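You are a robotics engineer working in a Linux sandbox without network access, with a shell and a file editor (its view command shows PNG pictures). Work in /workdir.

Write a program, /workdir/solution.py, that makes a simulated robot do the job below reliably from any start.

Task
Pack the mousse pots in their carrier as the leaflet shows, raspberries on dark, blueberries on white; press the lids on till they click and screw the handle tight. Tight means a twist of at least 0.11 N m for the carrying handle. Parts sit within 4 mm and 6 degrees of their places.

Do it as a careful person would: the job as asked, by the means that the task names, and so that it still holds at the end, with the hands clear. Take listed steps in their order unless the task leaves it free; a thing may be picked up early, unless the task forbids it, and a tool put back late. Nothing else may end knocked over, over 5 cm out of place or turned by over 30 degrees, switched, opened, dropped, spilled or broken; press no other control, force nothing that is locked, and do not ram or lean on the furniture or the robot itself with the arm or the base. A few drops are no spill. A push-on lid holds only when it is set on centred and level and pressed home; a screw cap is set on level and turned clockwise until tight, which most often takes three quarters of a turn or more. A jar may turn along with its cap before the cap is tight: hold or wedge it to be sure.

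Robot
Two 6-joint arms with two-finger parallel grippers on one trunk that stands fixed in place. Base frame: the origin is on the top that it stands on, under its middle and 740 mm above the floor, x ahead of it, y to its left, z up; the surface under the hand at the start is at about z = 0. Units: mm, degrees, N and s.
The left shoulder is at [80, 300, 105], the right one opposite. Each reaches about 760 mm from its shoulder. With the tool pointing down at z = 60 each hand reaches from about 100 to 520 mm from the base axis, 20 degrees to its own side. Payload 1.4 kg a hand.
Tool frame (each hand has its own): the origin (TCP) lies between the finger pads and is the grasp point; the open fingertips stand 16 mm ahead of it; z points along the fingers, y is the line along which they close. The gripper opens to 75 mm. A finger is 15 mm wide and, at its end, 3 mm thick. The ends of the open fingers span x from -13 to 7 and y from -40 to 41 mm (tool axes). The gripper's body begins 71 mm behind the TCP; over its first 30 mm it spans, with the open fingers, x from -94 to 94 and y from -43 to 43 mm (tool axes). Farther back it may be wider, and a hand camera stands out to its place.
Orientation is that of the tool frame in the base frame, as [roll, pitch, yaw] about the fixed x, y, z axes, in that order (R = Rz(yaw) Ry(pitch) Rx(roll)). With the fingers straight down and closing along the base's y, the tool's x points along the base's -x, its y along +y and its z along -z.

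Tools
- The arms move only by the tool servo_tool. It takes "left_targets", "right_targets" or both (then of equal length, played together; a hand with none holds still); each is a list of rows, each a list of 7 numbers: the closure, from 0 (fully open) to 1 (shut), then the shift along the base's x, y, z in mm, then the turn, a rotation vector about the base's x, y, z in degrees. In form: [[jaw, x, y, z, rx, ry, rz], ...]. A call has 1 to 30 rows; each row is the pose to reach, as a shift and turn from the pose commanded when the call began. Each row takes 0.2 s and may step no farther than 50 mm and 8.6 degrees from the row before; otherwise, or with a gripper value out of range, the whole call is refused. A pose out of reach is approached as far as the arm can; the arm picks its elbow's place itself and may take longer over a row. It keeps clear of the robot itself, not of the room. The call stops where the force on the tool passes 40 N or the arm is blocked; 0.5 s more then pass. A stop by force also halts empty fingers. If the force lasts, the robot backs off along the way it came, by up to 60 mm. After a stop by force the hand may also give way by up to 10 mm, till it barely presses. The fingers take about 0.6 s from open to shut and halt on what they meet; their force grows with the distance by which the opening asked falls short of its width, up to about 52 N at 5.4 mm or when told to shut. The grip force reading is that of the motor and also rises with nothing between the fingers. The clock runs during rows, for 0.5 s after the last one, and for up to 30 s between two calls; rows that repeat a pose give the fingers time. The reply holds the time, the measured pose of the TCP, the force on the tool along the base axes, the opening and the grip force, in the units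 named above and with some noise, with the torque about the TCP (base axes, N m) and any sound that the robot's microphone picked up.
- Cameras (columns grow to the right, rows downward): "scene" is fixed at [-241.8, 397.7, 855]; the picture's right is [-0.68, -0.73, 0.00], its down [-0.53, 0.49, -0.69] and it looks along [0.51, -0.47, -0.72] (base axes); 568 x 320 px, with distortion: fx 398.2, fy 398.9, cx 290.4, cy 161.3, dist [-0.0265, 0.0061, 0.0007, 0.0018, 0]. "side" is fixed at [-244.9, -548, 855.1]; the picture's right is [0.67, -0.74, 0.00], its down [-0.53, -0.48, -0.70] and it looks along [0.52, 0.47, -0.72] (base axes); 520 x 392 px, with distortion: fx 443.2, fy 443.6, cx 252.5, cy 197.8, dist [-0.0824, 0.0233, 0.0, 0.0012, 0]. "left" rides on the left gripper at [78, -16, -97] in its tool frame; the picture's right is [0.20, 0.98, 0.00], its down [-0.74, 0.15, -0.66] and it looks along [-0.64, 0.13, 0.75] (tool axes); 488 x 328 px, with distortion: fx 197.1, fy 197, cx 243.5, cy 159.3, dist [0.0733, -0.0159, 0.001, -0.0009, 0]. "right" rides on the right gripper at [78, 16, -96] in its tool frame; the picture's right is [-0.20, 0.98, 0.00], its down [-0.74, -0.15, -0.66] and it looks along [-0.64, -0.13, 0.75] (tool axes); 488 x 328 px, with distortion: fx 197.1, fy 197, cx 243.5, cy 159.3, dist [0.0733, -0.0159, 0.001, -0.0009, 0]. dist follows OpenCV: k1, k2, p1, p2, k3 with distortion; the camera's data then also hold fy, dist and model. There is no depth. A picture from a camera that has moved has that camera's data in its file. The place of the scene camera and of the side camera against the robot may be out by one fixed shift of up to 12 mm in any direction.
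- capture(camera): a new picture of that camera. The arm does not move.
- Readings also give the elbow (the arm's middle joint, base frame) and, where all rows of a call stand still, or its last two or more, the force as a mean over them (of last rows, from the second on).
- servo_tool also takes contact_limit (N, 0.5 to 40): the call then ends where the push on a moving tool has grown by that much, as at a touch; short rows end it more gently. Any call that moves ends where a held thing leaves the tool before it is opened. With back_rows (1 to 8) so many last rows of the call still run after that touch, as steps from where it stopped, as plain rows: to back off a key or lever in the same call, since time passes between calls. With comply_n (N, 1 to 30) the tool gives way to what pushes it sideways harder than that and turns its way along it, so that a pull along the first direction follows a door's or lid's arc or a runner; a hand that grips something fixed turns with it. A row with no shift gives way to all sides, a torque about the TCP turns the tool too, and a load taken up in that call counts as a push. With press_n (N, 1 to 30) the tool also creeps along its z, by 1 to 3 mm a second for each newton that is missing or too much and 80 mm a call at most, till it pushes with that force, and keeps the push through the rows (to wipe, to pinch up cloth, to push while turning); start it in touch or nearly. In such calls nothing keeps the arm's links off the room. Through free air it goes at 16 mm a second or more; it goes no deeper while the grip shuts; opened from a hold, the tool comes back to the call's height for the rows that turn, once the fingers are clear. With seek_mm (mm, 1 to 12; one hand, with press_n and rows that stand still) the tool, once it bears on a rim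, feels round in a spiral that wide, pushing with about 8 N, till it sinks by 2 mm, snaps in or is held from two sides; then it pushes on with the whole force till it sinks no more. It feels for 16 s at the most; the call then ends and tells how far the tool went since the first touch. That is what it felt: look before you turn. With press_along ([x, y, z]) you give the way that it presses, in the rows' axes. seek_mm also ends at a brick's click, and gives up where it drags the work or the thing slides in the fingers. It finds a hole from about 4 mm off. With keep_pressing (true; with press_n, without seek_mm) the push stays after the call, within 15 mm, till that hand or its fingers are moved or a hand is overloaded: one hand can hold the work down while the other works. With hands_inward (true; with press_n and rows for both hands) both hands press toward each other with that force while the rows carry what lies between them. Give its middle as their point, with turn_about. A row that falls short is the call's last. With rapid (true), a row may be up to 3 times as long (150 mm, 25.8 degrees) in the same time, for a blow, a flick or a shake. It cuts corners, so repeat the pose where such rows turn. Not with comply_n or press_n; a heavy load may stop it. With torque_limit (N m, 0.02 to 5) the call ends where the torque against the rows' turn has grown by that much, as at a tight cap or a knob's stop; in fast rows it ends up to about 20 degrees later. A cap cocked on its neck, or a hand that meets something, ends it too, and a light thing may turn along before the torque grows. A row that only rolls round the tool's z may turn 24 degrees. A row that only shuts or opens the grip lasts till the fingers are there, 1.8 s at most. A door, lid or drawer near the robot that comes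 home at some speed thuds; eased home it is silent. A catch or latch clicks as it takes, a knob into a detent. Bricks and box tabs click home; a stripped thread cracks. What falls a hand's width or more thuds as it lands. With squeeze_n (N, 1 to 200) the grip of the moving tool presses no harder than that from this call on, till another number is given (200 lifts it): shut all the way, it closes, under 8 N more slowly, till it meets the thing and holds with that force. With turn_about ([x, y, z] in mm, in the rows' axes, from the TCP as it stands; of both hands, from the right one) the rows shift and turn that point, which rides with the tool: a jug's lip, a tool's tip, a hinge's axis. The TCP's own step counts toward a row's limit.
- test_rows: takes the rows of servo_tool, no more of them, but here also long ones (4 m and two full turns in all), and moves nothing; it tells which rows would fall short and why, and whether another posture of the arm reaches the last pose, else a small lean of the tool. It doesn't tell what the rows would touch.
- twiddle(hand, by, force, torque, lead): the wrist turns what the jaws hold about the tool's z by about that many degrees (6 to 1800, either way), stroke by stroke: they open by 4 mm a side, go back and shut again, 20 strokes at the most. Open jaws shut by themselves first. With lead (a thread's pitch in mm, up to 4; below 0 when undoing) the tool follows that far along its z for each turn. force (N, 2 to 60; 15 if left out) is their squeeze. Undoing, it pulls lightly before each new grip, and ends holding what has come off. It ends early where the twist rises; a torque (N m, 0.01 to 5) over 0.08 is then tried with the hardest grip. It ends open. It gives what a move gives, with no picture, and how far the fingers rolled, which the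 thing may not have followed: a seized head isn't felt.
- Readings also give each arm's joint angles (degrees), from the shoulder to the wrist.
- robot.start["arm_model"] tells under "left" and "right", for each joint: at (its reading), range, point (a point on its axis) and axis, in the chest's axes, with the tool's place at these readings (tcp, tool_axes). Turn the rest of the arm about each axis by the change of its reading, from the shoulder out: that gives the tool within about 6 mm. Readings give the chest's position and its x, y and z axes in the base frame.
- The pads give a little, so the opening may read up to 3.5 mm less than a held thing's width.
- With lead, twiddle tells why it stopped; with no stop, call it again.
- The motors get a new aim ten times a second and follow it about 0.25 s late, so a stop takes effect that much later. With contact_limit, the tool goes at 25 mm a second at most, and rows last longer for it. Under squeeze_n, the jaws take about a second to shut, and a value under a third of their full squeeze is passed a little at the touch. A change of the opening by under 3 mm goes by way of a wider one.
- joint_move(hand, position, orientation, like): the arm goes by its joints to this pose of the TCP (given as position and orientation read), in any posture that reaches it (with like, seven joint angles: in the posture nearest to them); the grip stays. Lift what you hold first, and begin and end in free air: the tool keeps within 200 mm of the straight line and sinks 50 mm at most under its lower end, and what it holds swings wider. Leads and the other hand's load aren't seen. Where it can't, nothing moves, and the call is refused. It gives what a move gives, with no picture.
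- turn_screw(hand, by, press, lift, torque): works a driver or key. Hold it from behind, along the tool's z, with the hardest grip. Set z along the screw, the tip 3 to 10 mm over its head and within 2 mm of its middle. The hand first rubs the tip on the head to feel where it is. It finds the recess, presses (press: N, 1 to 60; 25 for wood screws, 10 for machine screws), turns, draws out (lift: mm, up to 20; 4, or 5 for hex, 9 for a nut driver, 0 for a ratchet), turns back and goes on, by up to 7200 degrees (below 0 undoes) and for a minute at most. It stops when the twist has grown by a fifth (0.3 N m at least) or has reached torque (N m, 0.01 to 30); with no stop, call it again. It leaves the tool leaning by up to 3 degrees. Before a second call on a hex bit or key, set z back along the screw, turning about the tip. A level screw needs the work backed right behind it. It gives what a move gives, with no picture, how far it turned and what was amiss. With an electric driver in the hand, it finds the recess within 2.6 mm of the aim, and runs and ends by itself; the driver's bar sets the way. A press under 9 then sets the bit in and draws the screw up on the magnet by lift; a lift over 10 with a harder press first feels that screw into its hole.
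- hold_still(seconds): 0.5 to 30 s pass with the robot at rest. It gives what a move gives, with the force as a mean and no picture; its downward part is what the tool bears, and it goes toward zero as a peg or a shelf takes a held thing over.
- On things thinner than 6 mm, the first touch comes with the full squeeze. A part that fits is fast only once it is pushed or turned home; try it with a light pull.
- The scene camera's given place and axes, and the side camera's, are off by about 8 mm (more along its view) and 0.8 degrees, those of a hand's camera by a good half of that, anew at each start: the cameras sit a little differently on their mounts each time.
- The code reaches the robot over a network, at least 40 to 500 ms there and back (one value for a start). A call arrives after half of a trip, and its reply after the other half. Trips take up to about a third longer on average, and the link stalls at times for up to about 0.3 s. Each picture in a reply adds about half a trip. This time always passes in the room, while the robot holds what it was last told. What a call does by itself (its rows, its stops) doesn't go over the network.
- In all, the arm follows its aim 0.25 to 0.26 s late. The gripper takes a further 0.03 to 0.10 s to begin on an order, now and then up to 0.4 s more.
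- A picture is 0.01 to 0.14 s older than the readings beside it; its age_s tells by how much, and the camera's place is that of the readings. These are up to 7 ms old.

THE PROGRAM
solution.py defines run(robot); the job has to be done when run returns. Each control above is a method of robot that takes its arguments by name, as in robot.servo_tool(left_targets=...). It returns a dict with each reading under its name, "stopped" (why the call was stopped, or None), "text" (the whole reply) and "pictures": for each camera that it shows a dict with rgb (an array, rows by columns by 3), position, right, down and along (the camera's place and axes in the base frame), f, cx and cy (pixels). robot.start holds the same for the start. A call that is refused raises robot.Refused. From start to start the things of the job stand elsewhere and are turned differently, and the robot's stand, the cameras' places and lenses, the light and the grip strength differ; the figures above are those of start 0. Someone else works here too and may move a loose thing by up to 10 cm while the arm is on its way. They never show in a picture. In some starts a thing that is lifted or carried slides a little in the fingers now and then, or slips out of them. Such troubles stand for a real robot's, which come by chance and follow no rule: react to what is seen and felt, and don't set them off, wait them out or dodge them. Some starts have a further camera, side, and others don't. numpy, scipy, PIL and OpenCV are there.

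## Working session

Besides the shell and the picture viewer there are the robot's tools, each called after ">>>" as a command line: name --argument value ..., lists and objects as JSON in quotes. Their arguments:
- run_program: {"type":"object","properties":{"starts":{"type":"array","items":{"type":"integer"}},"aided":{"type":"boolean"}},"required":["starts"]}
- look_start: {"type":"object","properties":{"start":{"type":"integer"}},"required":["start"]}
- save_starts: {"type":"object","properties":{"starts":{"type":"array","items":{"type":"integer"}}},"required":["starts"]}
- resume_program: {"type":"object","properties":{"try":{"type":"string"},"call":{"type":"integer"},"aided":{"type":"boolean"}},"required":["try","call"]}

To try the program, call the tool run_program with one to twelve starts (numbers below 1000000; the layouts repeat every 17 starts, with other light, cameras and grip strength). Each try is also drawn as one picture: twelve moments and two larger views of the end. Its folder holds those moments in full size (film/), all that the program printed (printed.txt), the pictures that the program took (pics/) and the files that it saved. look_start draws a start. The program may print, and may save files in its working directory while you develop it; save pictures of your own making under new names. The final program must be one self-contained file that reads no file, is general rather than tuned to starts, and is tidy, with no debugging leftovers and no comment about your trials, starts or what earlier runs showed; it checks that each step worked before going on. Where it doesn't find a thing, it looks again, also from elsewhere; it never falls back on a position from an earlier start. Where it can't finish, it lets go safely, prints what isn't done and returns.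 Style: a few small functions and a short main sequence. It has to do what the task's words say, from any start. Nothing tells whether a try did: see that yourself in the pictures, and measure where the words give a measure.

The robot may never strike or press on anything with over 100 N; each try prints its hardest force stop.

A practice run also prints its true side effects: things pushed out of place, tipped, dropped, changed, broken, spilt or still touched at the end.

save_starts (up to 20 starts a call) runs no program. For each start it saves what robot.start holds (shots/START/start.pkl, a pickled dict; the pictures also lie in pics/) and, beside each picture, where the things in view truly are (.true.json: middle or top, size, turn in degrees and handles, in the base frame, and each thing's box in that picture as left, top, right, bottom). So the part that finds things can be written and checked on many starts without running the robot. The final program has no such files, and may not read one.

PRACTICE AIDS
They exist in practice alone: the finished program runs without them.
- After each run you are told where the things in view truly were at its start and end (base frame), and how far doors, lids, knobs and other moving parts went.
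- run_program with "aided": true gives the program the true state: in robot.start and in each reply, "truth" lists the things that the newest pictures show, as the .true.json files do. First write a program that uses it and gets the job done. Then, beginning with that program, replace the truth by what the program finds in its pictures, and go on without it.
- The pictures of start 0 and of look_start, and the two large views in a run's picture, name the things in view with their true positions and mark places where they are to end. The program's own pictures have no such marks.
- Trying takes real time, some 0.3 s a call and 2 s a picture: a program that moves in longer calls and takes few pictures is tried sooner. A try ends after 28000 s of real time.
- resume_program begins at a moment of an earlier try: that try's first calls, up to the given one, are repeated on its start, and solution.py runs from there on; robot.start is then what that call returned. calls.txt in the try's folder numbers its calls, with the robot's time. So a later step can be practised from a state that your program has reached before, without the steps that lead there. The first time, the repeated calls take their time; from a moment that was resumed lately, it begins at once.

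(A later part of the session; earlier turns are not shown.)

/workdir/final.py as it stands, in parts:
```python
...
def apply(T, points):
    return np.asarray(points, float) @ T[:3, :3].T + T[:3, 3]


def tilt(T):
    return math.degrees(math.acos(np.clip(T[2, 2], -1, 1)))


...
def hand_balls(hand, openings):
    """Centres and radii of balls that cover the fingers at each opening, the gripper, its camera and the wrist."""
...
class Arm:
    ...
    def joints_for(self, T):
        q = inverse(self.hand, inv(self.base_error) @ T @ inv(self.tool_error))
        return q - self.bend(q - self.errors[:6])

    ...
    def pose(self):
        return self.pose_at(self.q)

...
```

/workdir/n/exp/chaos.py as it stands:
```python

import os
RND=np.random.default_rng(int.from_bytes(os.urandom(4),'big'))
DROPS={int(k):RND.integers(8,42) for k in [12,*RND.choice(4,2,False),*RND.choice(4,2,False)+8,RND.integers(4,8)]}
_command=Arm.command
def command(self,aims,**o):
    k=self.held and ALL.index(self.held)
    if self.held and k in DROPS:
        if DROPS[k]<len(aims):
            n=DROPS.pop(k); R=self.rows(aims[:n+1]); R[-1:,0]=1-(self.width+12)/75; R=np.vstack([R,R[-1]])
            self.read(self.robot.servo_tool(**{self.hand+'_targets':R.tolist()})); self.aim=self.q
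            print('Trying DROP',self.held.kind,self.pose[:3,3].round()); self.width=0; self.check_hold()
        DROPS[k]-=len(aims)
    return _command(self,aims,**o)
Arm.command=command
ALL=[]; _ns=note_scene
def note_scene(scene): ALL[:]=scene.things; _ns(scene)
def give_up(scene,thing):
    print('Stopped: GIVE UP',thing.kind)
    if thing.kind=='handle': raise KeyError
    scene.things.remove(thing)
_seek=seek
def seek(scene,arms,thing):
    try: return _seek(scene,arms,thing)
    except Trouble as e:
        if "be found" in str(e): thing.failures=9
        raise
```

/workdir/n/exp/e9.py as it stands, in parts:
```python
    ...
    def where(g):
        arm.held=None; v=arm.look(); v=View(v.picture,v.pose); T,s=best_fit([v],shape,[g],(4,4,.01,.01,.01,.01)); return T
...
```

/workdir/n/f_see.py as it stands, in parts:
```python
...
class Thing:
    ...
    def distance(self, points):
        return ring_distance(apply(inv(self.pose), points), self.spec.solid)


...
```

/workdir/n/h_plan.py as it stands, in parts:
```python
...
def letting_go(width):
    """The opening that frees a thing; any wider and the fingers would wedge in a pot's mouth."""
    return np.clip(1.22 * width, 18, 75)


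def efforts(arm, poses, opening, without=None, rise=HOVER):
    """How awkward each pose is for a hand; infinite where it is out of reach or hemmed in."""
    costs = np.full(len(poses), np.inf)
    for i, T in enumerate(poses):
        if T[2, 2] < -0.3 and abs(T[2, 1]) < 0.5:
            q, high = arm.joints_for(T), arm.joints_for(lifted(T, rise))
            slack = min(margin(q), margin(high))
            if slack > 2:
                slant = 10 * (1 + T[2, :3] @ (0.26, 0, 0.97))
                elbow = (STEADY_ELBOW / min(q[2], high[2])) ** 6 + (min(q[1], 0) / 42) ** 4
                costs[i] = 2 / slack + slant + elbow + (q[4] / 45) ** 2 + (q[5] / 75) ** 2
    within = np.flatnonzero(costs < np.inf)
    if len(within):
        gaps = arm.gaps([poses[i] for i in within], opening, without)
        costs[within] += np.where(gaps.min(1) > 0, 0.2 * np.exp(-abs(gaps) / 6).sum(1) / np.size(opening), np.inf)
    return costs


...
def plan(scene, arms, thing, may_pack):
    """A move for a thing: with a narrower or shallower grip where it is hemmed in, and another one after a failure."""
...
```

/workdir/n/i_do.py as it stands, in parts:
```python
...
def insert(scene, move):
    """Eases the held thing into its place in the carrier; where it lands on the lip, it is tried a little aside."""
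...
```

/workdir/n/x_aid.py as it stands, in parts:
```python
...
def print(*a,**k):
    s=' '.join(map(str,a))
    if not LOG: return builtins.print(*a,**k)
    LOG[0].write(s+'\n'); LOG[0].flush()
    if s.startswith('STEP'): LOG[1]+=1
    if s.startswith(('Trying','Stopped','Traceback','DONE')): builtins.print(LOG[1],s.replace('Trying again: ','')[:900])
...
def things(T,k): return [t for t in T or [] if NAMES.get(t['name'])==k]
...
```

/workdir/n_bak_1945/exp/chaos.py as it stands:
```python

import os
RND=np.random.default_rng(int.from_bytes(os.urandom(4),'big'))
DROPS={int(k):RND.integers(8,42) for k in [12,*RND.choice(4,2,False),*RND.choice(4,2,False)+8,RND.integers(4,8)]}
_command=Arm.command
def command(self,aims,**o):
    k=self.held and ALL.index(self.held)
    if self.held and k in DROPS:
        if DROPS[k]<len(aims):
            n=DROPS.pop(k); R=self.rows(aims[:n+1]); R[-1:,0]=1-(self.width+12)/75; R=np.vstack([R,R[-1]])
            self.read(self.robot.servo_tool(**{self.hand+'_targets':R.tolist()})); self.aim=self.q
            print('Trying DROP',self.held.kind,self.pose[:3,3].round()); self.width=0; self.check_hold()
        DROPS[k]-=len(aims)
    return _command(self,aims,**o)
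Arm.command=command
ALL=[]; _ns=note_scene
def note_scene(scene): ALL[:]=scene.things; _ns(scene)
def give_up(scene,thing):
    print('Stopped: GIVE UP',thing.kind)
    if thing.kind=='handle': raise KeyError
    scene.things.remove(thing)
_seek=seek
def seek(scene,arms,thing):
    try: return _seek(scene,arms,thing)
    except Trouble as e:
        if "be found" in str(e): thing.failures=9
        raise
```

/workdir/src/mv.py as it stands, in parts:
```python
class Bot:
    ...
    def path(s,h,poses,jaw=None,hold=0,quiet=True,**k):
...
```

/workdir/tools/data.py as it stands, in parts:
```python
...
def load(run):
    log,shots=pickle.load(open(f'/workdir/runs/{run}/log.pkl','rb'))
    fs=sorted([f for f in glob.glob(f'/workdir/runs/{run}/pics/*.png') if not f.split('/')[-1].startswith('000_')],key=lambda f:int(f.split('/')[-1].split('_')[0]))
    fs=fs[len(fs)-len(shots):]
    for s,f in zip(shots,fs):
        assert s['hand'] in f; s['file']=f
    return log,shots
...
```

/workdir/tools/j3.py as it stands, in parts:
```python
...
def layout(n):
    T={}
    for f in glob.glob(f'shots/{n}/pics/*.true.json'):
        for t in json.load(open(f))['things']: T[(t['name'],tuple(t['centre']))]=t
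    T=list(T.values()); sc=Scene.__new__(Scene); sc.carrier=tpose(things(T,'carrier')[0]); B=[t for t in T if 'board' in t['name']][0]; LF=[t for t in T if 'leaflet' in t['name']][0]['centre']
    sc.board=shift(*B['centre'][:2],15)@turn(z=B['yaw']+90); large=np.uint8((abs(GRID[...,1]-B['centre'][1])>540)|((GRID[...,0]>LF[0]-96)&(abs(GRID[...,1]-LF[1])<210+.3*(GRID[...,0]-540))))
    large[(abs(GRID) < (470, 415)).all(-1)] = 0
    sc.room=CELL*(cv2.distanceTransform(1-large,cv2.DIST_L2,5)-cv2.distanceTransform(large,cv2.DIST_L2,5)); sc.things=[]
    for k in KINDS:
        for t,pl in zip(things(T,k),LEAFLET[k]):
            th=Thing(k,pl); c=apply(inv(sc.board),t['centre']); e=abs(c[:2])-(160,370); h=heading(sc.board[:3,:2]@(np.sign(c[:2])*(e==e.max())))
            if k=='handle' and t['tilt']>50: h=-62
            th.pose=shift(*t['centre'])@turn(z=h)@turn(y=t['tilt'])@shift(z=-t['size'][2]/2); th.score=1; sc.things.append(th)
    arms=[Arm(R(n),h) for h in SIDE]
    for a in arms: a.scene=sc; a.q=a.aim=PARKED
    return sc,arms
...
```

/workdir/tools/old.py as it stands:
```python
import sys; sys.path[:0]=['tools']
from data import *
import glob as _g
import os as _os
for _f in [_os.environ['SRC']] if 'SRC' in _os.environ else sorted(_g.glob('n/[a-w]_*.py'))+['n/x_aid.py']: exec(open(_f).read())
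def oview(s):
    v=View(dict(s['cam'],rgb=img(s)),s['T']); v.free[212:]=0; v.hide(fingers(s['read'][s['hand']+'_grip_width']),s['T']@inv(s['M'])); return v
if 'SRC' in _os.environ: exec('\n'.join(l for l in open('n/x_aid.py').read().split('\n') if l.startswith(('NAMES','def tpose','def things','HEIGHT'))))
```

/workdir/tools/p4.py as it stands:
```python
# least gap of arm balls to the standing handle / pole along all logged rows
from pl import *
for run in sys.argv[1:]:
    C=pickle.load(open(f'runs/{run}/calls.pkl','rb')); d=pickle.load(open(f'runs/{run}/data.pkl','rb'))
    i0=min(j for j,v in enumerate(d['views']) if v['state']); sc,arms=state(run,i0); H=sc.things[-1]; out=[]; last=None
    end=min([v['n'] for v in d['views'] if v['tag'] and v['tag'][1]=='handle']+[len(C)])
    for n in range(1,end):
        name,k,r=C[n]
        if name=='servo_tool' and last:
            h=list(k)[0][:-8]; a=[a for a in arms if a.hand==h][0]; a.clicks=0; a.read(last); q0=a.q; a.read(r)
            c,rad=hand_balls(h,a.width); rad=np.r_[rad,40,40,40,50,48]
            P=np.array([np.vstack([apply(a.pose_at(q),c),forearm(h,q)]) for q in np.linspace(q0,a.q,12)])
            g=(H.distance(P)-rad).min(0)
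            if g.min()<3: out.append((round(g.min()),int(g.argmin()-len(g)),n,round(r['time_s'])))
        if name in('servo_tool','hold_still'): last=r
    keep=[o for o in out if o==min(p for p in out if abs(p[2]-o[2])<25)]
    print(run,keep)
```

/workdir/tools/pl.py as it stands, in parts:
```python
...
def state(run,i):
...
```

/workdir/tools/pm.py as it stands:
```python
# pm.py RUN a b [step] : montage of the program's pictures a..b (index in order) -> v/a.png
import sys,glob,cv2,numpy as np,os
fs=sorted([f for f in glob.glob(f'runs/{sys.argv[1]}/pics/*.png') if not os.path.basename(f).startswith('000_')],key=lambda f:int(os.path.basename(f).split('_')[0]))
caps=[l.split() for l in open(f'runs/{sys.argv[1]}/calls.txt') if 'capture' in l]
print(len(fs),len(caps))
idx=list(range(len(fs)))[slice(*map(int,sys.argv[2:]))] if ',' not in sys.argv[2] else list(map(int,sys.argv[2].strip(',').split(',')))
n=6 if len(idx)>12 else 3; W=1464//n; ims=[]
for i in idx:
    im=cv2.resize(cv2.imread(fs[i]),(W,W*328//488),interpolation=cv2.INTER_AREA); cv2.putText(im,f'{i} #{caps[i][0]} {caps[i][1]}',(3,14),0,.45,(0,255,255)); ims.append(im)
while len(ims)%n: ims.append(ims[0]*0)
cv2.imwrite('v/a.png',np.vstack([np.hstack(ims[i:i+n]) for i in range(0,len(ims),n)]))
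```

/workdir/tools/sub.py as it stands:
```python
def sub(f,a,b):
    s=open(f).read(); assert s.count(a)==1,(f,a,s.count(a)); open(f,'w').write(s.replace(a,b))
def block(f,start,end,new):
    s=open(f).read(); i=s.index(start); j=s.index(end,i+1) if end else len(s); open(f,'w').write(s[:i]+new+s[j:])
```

```bash
cd /workdir && export OMP_NUM_THREADS=1 OPENBLAS_NUM_THREADS=1 && python3 - <<'E'
import pickle,numpy as np
d=pickle.load(open('runs/032_start216/data.pkl','rb')); last=None
for v in d['views']:
    if v['state']:
        k,P,s,_=v['state']['things'][-1]; o=(P[:3,3].round().tolist(),round(np.degrees(np.arccos(min(1,P[2,2])))),round(float(s),2))
        if o!=last and v['i']<142: print(v['i'],v['n'],o); last=o
E
./cl 032_start216 862 869 | cut -c1-170; ./cl 032_start216 890 896 | cut -c1-170; rm -f v/a.png; python3 tools/pm.py 032_start216 115,116,117,118,119,123
```

```text
24 120 ([507.0, -334.0, 15.0], 0, 0.85)
116 856 ([507.0, -334.0, 15.0], 0, 0.84)
119 887 ([515.0, -336.0, 14.0], 88, 0.48)
139 1059 ([510.0, -334.0, 32.0], 96, 0.5)
140 1064 ([515.0, -333.0, 16.0], 89, 0.46)
141 1071 ([515.0, -333.0, 14.0], 88, 0.47)
862 r 2r [2.4 1.5 0.5] t1226.3 p[453.9 -403.8 62.6] q[-17.4 21.2 93.6 46. 14.4 -32.4] F[-0.7 0.5 -0.5] w75.1
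863 r 9r [-5.2 0.7 -41.3] [8] t1229.0 p[460. -402.3 37.8] q[-17.3 22.3 98.4 38.5 15.4 -32.2] F[0.2 -0.6 4.5] w75.1
864 r 1r [8.7 -0.4 11.6] t1229.7 p[461.1 -401.6 37.7] q[-17.3 22.3 98.5 38.1 15.6 -32.3] F[-1.7 0.3 1.1] w75.1
865 r 2r [-11.5 -2.2 -12.1] t1230.7 p[459.1 -402.4 37.5] q[-17.4 22.2 98.5 38.5 15.4 -32.1] F[0.8 -0.5 4.1] w75.1
866 r 2r [-5.5 -1.3 -4.6] t1231.7 p[457.8 -403. 37.2] q[-17.5 22.3 98.4 39. 15.3 -32.2] F[-1.1 -1.1 4.4] w75.1
867 r 2r [-4. 0.2 -4.3] t1232.6 p[457. -402.6 36.8] q[-17.4 22.4 98.4 39.2 15.3 -32.3] F[-1.3 -0.7 7.] w75.1
868 r 2r [4.5 -3.9 19.7] t1233.6 p[451.3 -404. 38.6] q[-17.6 22. 98.1 40.8 14.5 -32.3] F[0. 0.6 1.9] w75.1
869 r 3r [0. 0. 0.] t1234.8 p[451.3 -404.2 38.7] q[-17.5 22. 98.1 40.8 14.4 -32.3] F[1. -0.4 2.9] w75.1
890 r 2r [-1.1 -0.2 1.9] t1261.9 p[454.5 -403.1 61.9] q[-14.9 28.4 82.5 56.1 -2.2 10.3] F[-0.1 -0.5 0.7] w75.1
891 r 8r [0.9 -0.2 -33.9] [8] t1264.2 p[453.2 -403.7 30.9] q[-15. 29.5 88. 49.6 -2. 9.9] F[0.9 0.1 2.8] w75.1
892 r 2r [2.5 0.6 4.8] t1265.3 p[453.5 -402.6 31.2] q[-14.8 29.6 87.8 49.8 -2.2 10.3] F[1.2 0.2 0.6] w75.1
893 r 2r [1.3 -0.8 3.7] t1266.2 p[454.8 -403. 31.9] q[-14.9 29.5 87.7 49.6 -1.8 9.8] F[1.4 0.2 1.1] w75.1
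894 r 2r [-0.7 -0.6 1.9] t1267.2 p[454.8 -403.1 31.9] q[-15. 29.5 87.7 49.6 -1.9 10.1] F[0. -1.1 -0.1] w75.1
895 r 2r [-0.9 0.3 -0.2] t1268.2 p[454.6 -403.5 31.9] q[-14.8 29.5 87.8 49.6 -2.4 10.5] F[-0.1 -0.6 0.2] w75.1
896 r 2r [0. 1. 0.5] t1269.2 p[453.4 -402.8 32.] q[-14.9 29.5 87.7 50. -2.1 10.] F[0.1 -0.2 0.8] w75.1
163 163
```

View /workdir/v/a.png

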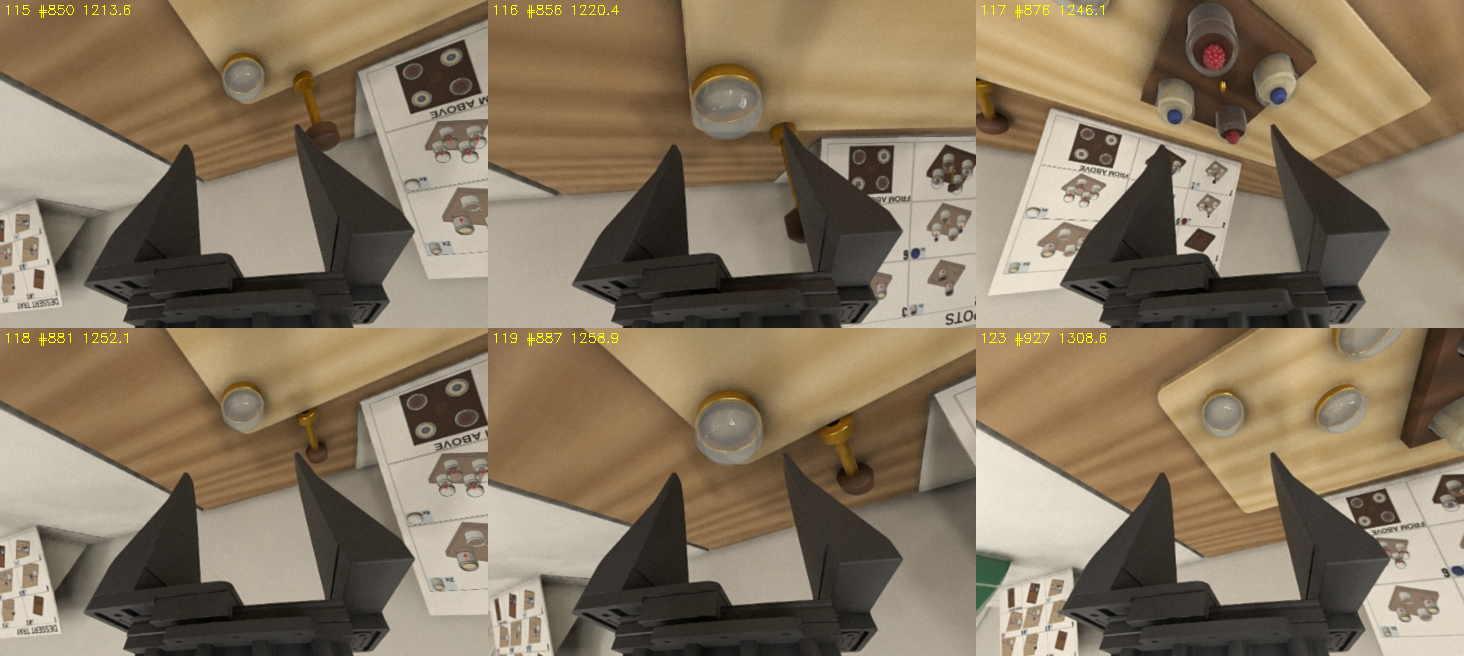

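```bash
cd /workdir && export OMP_NUM_THREADS=1 OPENBLAS_NUM_THREADS=1; sed -i 's/g.min()<3/g.min()<12/' tools/p4.py; timeout 550 python3 tools/p4.py $(cd runs; ls -d 032_* 030_*); cat tools/pl.py
```

```text
030_start102 [(-34, -1, 383, 462), (2, -8, 971, 1152)]
030_start103 [(8, -19, 1618, 2800)]
030_start104 []
030_start107 [(1, -21, 921, 1279), (11, -23, 968, 1337)]
030_start109 []
030_start110 [(8, -11, 975, 1258)]
030_start113 []
030_start115 []
030_start117 []
032_start204 [(7, -21, 336, 472), (9, -22, 714, 1050)]
032_start206 []
032_start207 [(12, -20, 316, 431), (5, -18, 539, 747), (11, -8, 780, 1079)]
032_start208 [(2, -11, 886, 1327)]
032_start210 []
032_start213 [(6, -23, 1503, 2306)]
032_start214 []
032_start216 [(3, -23, 863, 1229), (-29, -9, 891, 1264)]
032_start218 [(12, -8, 963, 1581), (6, -8, 998, 1618)]
032_start220 [(10, -33, 6, 9)]
# pl.py RUN:VIEW ... : plan from the state at a view
from ds import *
import time
class R:
    Refused=KeyError
    def test_rows(s,**k): return {'text':''}
def state(run,i):
    d=pickle.load(open(f'runs/{run}/data.pkl','rb')); st=d['views'][i]['state']; sc=Scene.__new__(Scene)
    sc.carrier,sc.board,sc.room,sc.things=st['carrier'],d['board'],d['room'].astype('f4'),[]
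    if len(sc.room)==150: sc.room=np.pad(sc.room,((15,15),(0,0)),'edge')
    for (k,P,s,seat),pl in zip(st['things'],sum(LEAFLET.values(),[])):
        t=Thing(k,pl); t.pose,t.score,t.packed=P,s,seat is not None; sc.things.append(t)
    arms=[]
    for x in d['arms']: a=Arm.__new__(Arm); a.__dict__.update(x); a.robot=R(); a.scene=sc; a.held=None; a.q=a.aim=PARKED; arms.append(a)
    arms[0].other,arms[1].other=arms[::-1]
    return sc,arms
if __name__=='__main__':
  for a in sys.argv[1:]:
    run,i=a.split(':'); sc,arms=state(run,int(i)); th=[t for t in sc.things if not t.packed][0]; t0=time.time(); print(a,th.kind,th.middle.round(1),round(tilt(th.pose)))
    try: m=plan(sc,arms,th,True); T=th.pose@m.grasp; print('   yaw',round(heading(T[:,1])-90),'lean',round(tilt(DOWN@T)),'gap',m.arm.gaps([T],m.opening,th).min().round(1))
    except Trouble as e: print(e)
    print('   t',round(time.time()-t0,1))
```

```bash
cd /workdir && export OMP_NUM_THREADS=1 OPENBLAS_NUM_THREADS=1 && cat > tools/r2.py <<'E'
# replan before close calls with the standing handle
from pl import *
import old; old.print=lambda *a,**k:None
for a in sys.argv[1:]:
    run,n=a.split(':'); d=pickle.load(open(f'runs/{run}/data.pkl','rb')); V=[v for v in d['views'] if v['n']<=int(n)]; v=V[-1]
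    nxt=d['views'][v['i']+1]; hv=[v for v in V if v['tag'] and v['tag'][0]=='hover'][-1]
    sc,arms=state(run,hv['i']); th=[t for t in sc.things if not t.packed][0]; th.attempts=1; H=sc.things[-1]; m=plan(sc,arms,th,True); o=[]
    for T,w in((th.pose@m.grasp,m.opening),(m.goal@m.grasp,letting_go(th.spec.width))):
        c,r=hand_balls(m.arm.hand,w); o+=[round((H.distance(apply(T,c))-r).min()),round(m.arm.gaps([T],w,th)[0,-29:].min()),m.arm.joints_for(T).round()]
    builtins.print(a,v['tag'] and v['tag'][0],nxt['n']-int(n),th.kind,m.arm.hand[0],m.final,*o)
E
L="030_start102:971 030_start103:1618 030_start107:921 030_start110:975 032_start204:336 032_start207:539 032_start208:886 032_start213:1503 032_start216:863 032_start218:998"; python3 tools/r2.py $L; python3 - <<'E'
import sys; sys.path.insert(0,'tools')
from sub import *
H='n/h_plan.py'
sub(H,'''        gaps = arm.gaps([poses[i] for i in within], opening, without)
        costs[within] += np.where(gaps.min(1) > 0, 0.2 * np.exp(-abs(gaps) / 6).sum(1) / np.size(opening), np.inf)
''','''        poses = [poses[i] for i in within]
        gaps, handle = arm.gaps(poses, opening, without), arm.scene.things[-1]
        costs[within] += np.where(gaps.min(1) > 0, 0.2 * np.exp(-abs(gaps) / 6).sum(1) / np.size(opening), np.inf)
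        if handle is not without and tilt(handle.pose) < 30:  # it would topple at a touch
            centres, radii = hand_balls(arm.hand, opening)
            gaps = handle.distance([apply(T, centres) for T in poses]) - radii
            costs[within] += 8 * np.exp(-abs(gaps.min(1)) / 10)
''')
E
echo; python3 tools/r2.py $L
```

```text
030_start102:971 gripped 5 lid r True 66 37 [ 4. 29. 89. 43.  2.  0.] 177 38 [ 42.  -1. 113.  49.   0.   6.]
030_start103:1618 hover 11 lid r True 6 6 [  8.  10. 113.  44.   9. -43.] 164 57 [ 41.  11. 100.  55.   0.  -5.]
030_start107:921 hover 3 lid r False 0 0 [ 24.  52.  57.  44.  18. -30.] 25 24 [50. 30. 91. 27. -5.  8.]
030_start110:975 hover 8 lid r True 7 7 [ 8. 28. 90. 43. -0. -3.] 276 59 [ 49.   6. 106.  50.   0.  -3.]
032_start204:336  2 white pot r True 447 2 [101.  41.  82.  56. -32. -75.] 47 17 [  5. -36. 153.  31.  48. -47.]
032_start207:539 hover 9 raspberry l True 4 4 [-68.  39.  71.  53.  -8.  20.] 99 67 [-44.  -0. 112.  51.  -1.   0.]
032_start208:886 hover 9 lid r True 3 1 [-5. 34. 90. 24.  1. -2.] 267 40 [ 42.  15. 100.  33.   3.  -4.]
032_start213:1503 hover 7 lid r True 7 7 [ -6.   9. 117.  32.   8. -10.] 228 29 [48. 28. 78. 52.  3.  1.]
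032_start216:863 hover 13 lid r True 1 1 [-18.  23.  99.  39.  14. -33.] 269 57 [ 52.   7. 105.  44.   0.   3.]
032_start218:998 hover 9 lid r True 7 7 [  3. -24. 143.  47.  -3.  11.] 33 33 [ 36.   6. 105.  55.  -0.   2.]

030_start102:971 gripped 5 lid r True 66 37 [ 4. 29. 89. 43.  2.  0.] 177 38 [ 42.  -1. 113.  49.   0.   6.]
030_start103:1618 hover 11 lid r True 21 21 [ 11.  18. 105.  53.   2. -41.] 166 50 [41. 20. 87. 67. -1.  4.]
030_start107:921 hover 3 lid r False 23 4 [ 22.  52.  59.  42.  27. -39.] 47 13 [ 52.  28.  97.  20. -14.  17.]
030_start110:975 hover 8 lid r True 43 4 [  8.  35.  79.  59.  10. -52.] 279 60 [ 49.  11. 100.  56.  -0.  -3.]
032_start204:336  2 white pot r True 447 2 [101.  41.  82.  56. -32. -75.] 47 17 [  5. -36. 153.  31.  48. -47.]
032_start207:539 hover 9 raspberry r True 22 22 [ 35. -20. 142.  41.  26. -66.] 49 49 [ 65.  18.  92.  38. -10.  13.]
032_start208:886 hover 9 lid r True 3 1 [-5. 34. 90. 24.  1. -2.] 267 40 [ 42.  15. 100.  33.   3.  -4.]
032_start213:1503 hover 7 lid r True 31 26 [ -9.   4. 127.  20.  17. -21.] 222 12 [50. 20. 94. 35. -3. 11.]
032_start216:863 hover 13 lid r True 29 28 [-22.  19. 106.  32.  26. -44.] 266 46 [ 52.  -1. 117.  30.   0.   3.]
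032_start218:998 hover 9 lid r True 14 14 [  2. -18. 140.  49.  -2.  10.] 52 41 [35. 11. 99. 61. -1. 11.]
```

```bash
cd /workdir && export OMP_NUM_THREADS=1 OPENBLAS_NUM_THREADS=1 && python3 - <<'E'
import sys; sys.path.insert(0,'tools')
from sub import *
X='n/exp/chaos.py'
sub(X,"*RND.choice(4,2,False)+8,RND.integers(4,8)]}","RND.integers(8,12),RND.integers(4,8)]}; AGAIN=[1]")
sub(X,"            print('Trying DROP'","            if k==12 and AGAIN: AGAIN.pop(); DROPS[12]=RND.integers(8,50)\n            print('Trying DROP'")
E
./fin final.py; grep -n '.\{121,\}' final.py; SRC=final.py timeout 280 python3 tools/fake2.py 4 2>&1 | tail -5; ./mk chaos
```

```text
    old.run(F); print(F.t,F.pics)
    ~~~~~~~^^^
  File "<string>", line 1566, in run
  File "<string>", line 1549, in left_to_do
AttributeError: 'Scene' object has no attribute 'tight'
```

```bash
cd /workdir && export OMP_NUM_THREADS=1 OPENBLAS_NUM_THREADS=1 && sed -i 's/sc=Scene.__new__(Scene); sc.carrier/sc=Scene.__new__(Scene); sc.tight=False; sc.carrier/' tools/j3.py && SRC=final.py timeout 280 python3 tools/fake2.py 4 2>&1 | uniq -c | tail -8; SRC=good_033.py timeout 280 python3 tools/fake2.py 4 2>&1 | uniq -c | tail -5
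```

```text
     24 Trying again: a lid doesn't click.
      2 Trying again: a lid could not be packed.
      1 Stopped: a lid could not be packed. Not done: packing a lid, packing a lid, packing a lid, packing a lid, packing a handle, tightening the handle.
      1 2687.9999999999673 208
     24 Trying again: a lid doesn't click.
      2 Trying again: a lid could not be packed.
      1 Stopped: a lid could not be packed. Not done: packing a lid, packing a lid, packing a lid, packing a lid, packing a handle, tightening the handle.
      1 2687.599999999967 208
```

```bash
cd /workdir && export OMP_NUM_THREADS=1 OPENBLAS_NUM_THREADS=1 && SRC=final.py timeout 280 python3 tools/fake2.py 7 2>&1 | uniq -c | tail -8; ./mk chaos
```

```text
      2 Trying again: the handle doesn't get tight.
      1 Stopped: the handle doesn't get tight. Not done: tightening the handle.
      1 1926.4000000000337 98
```

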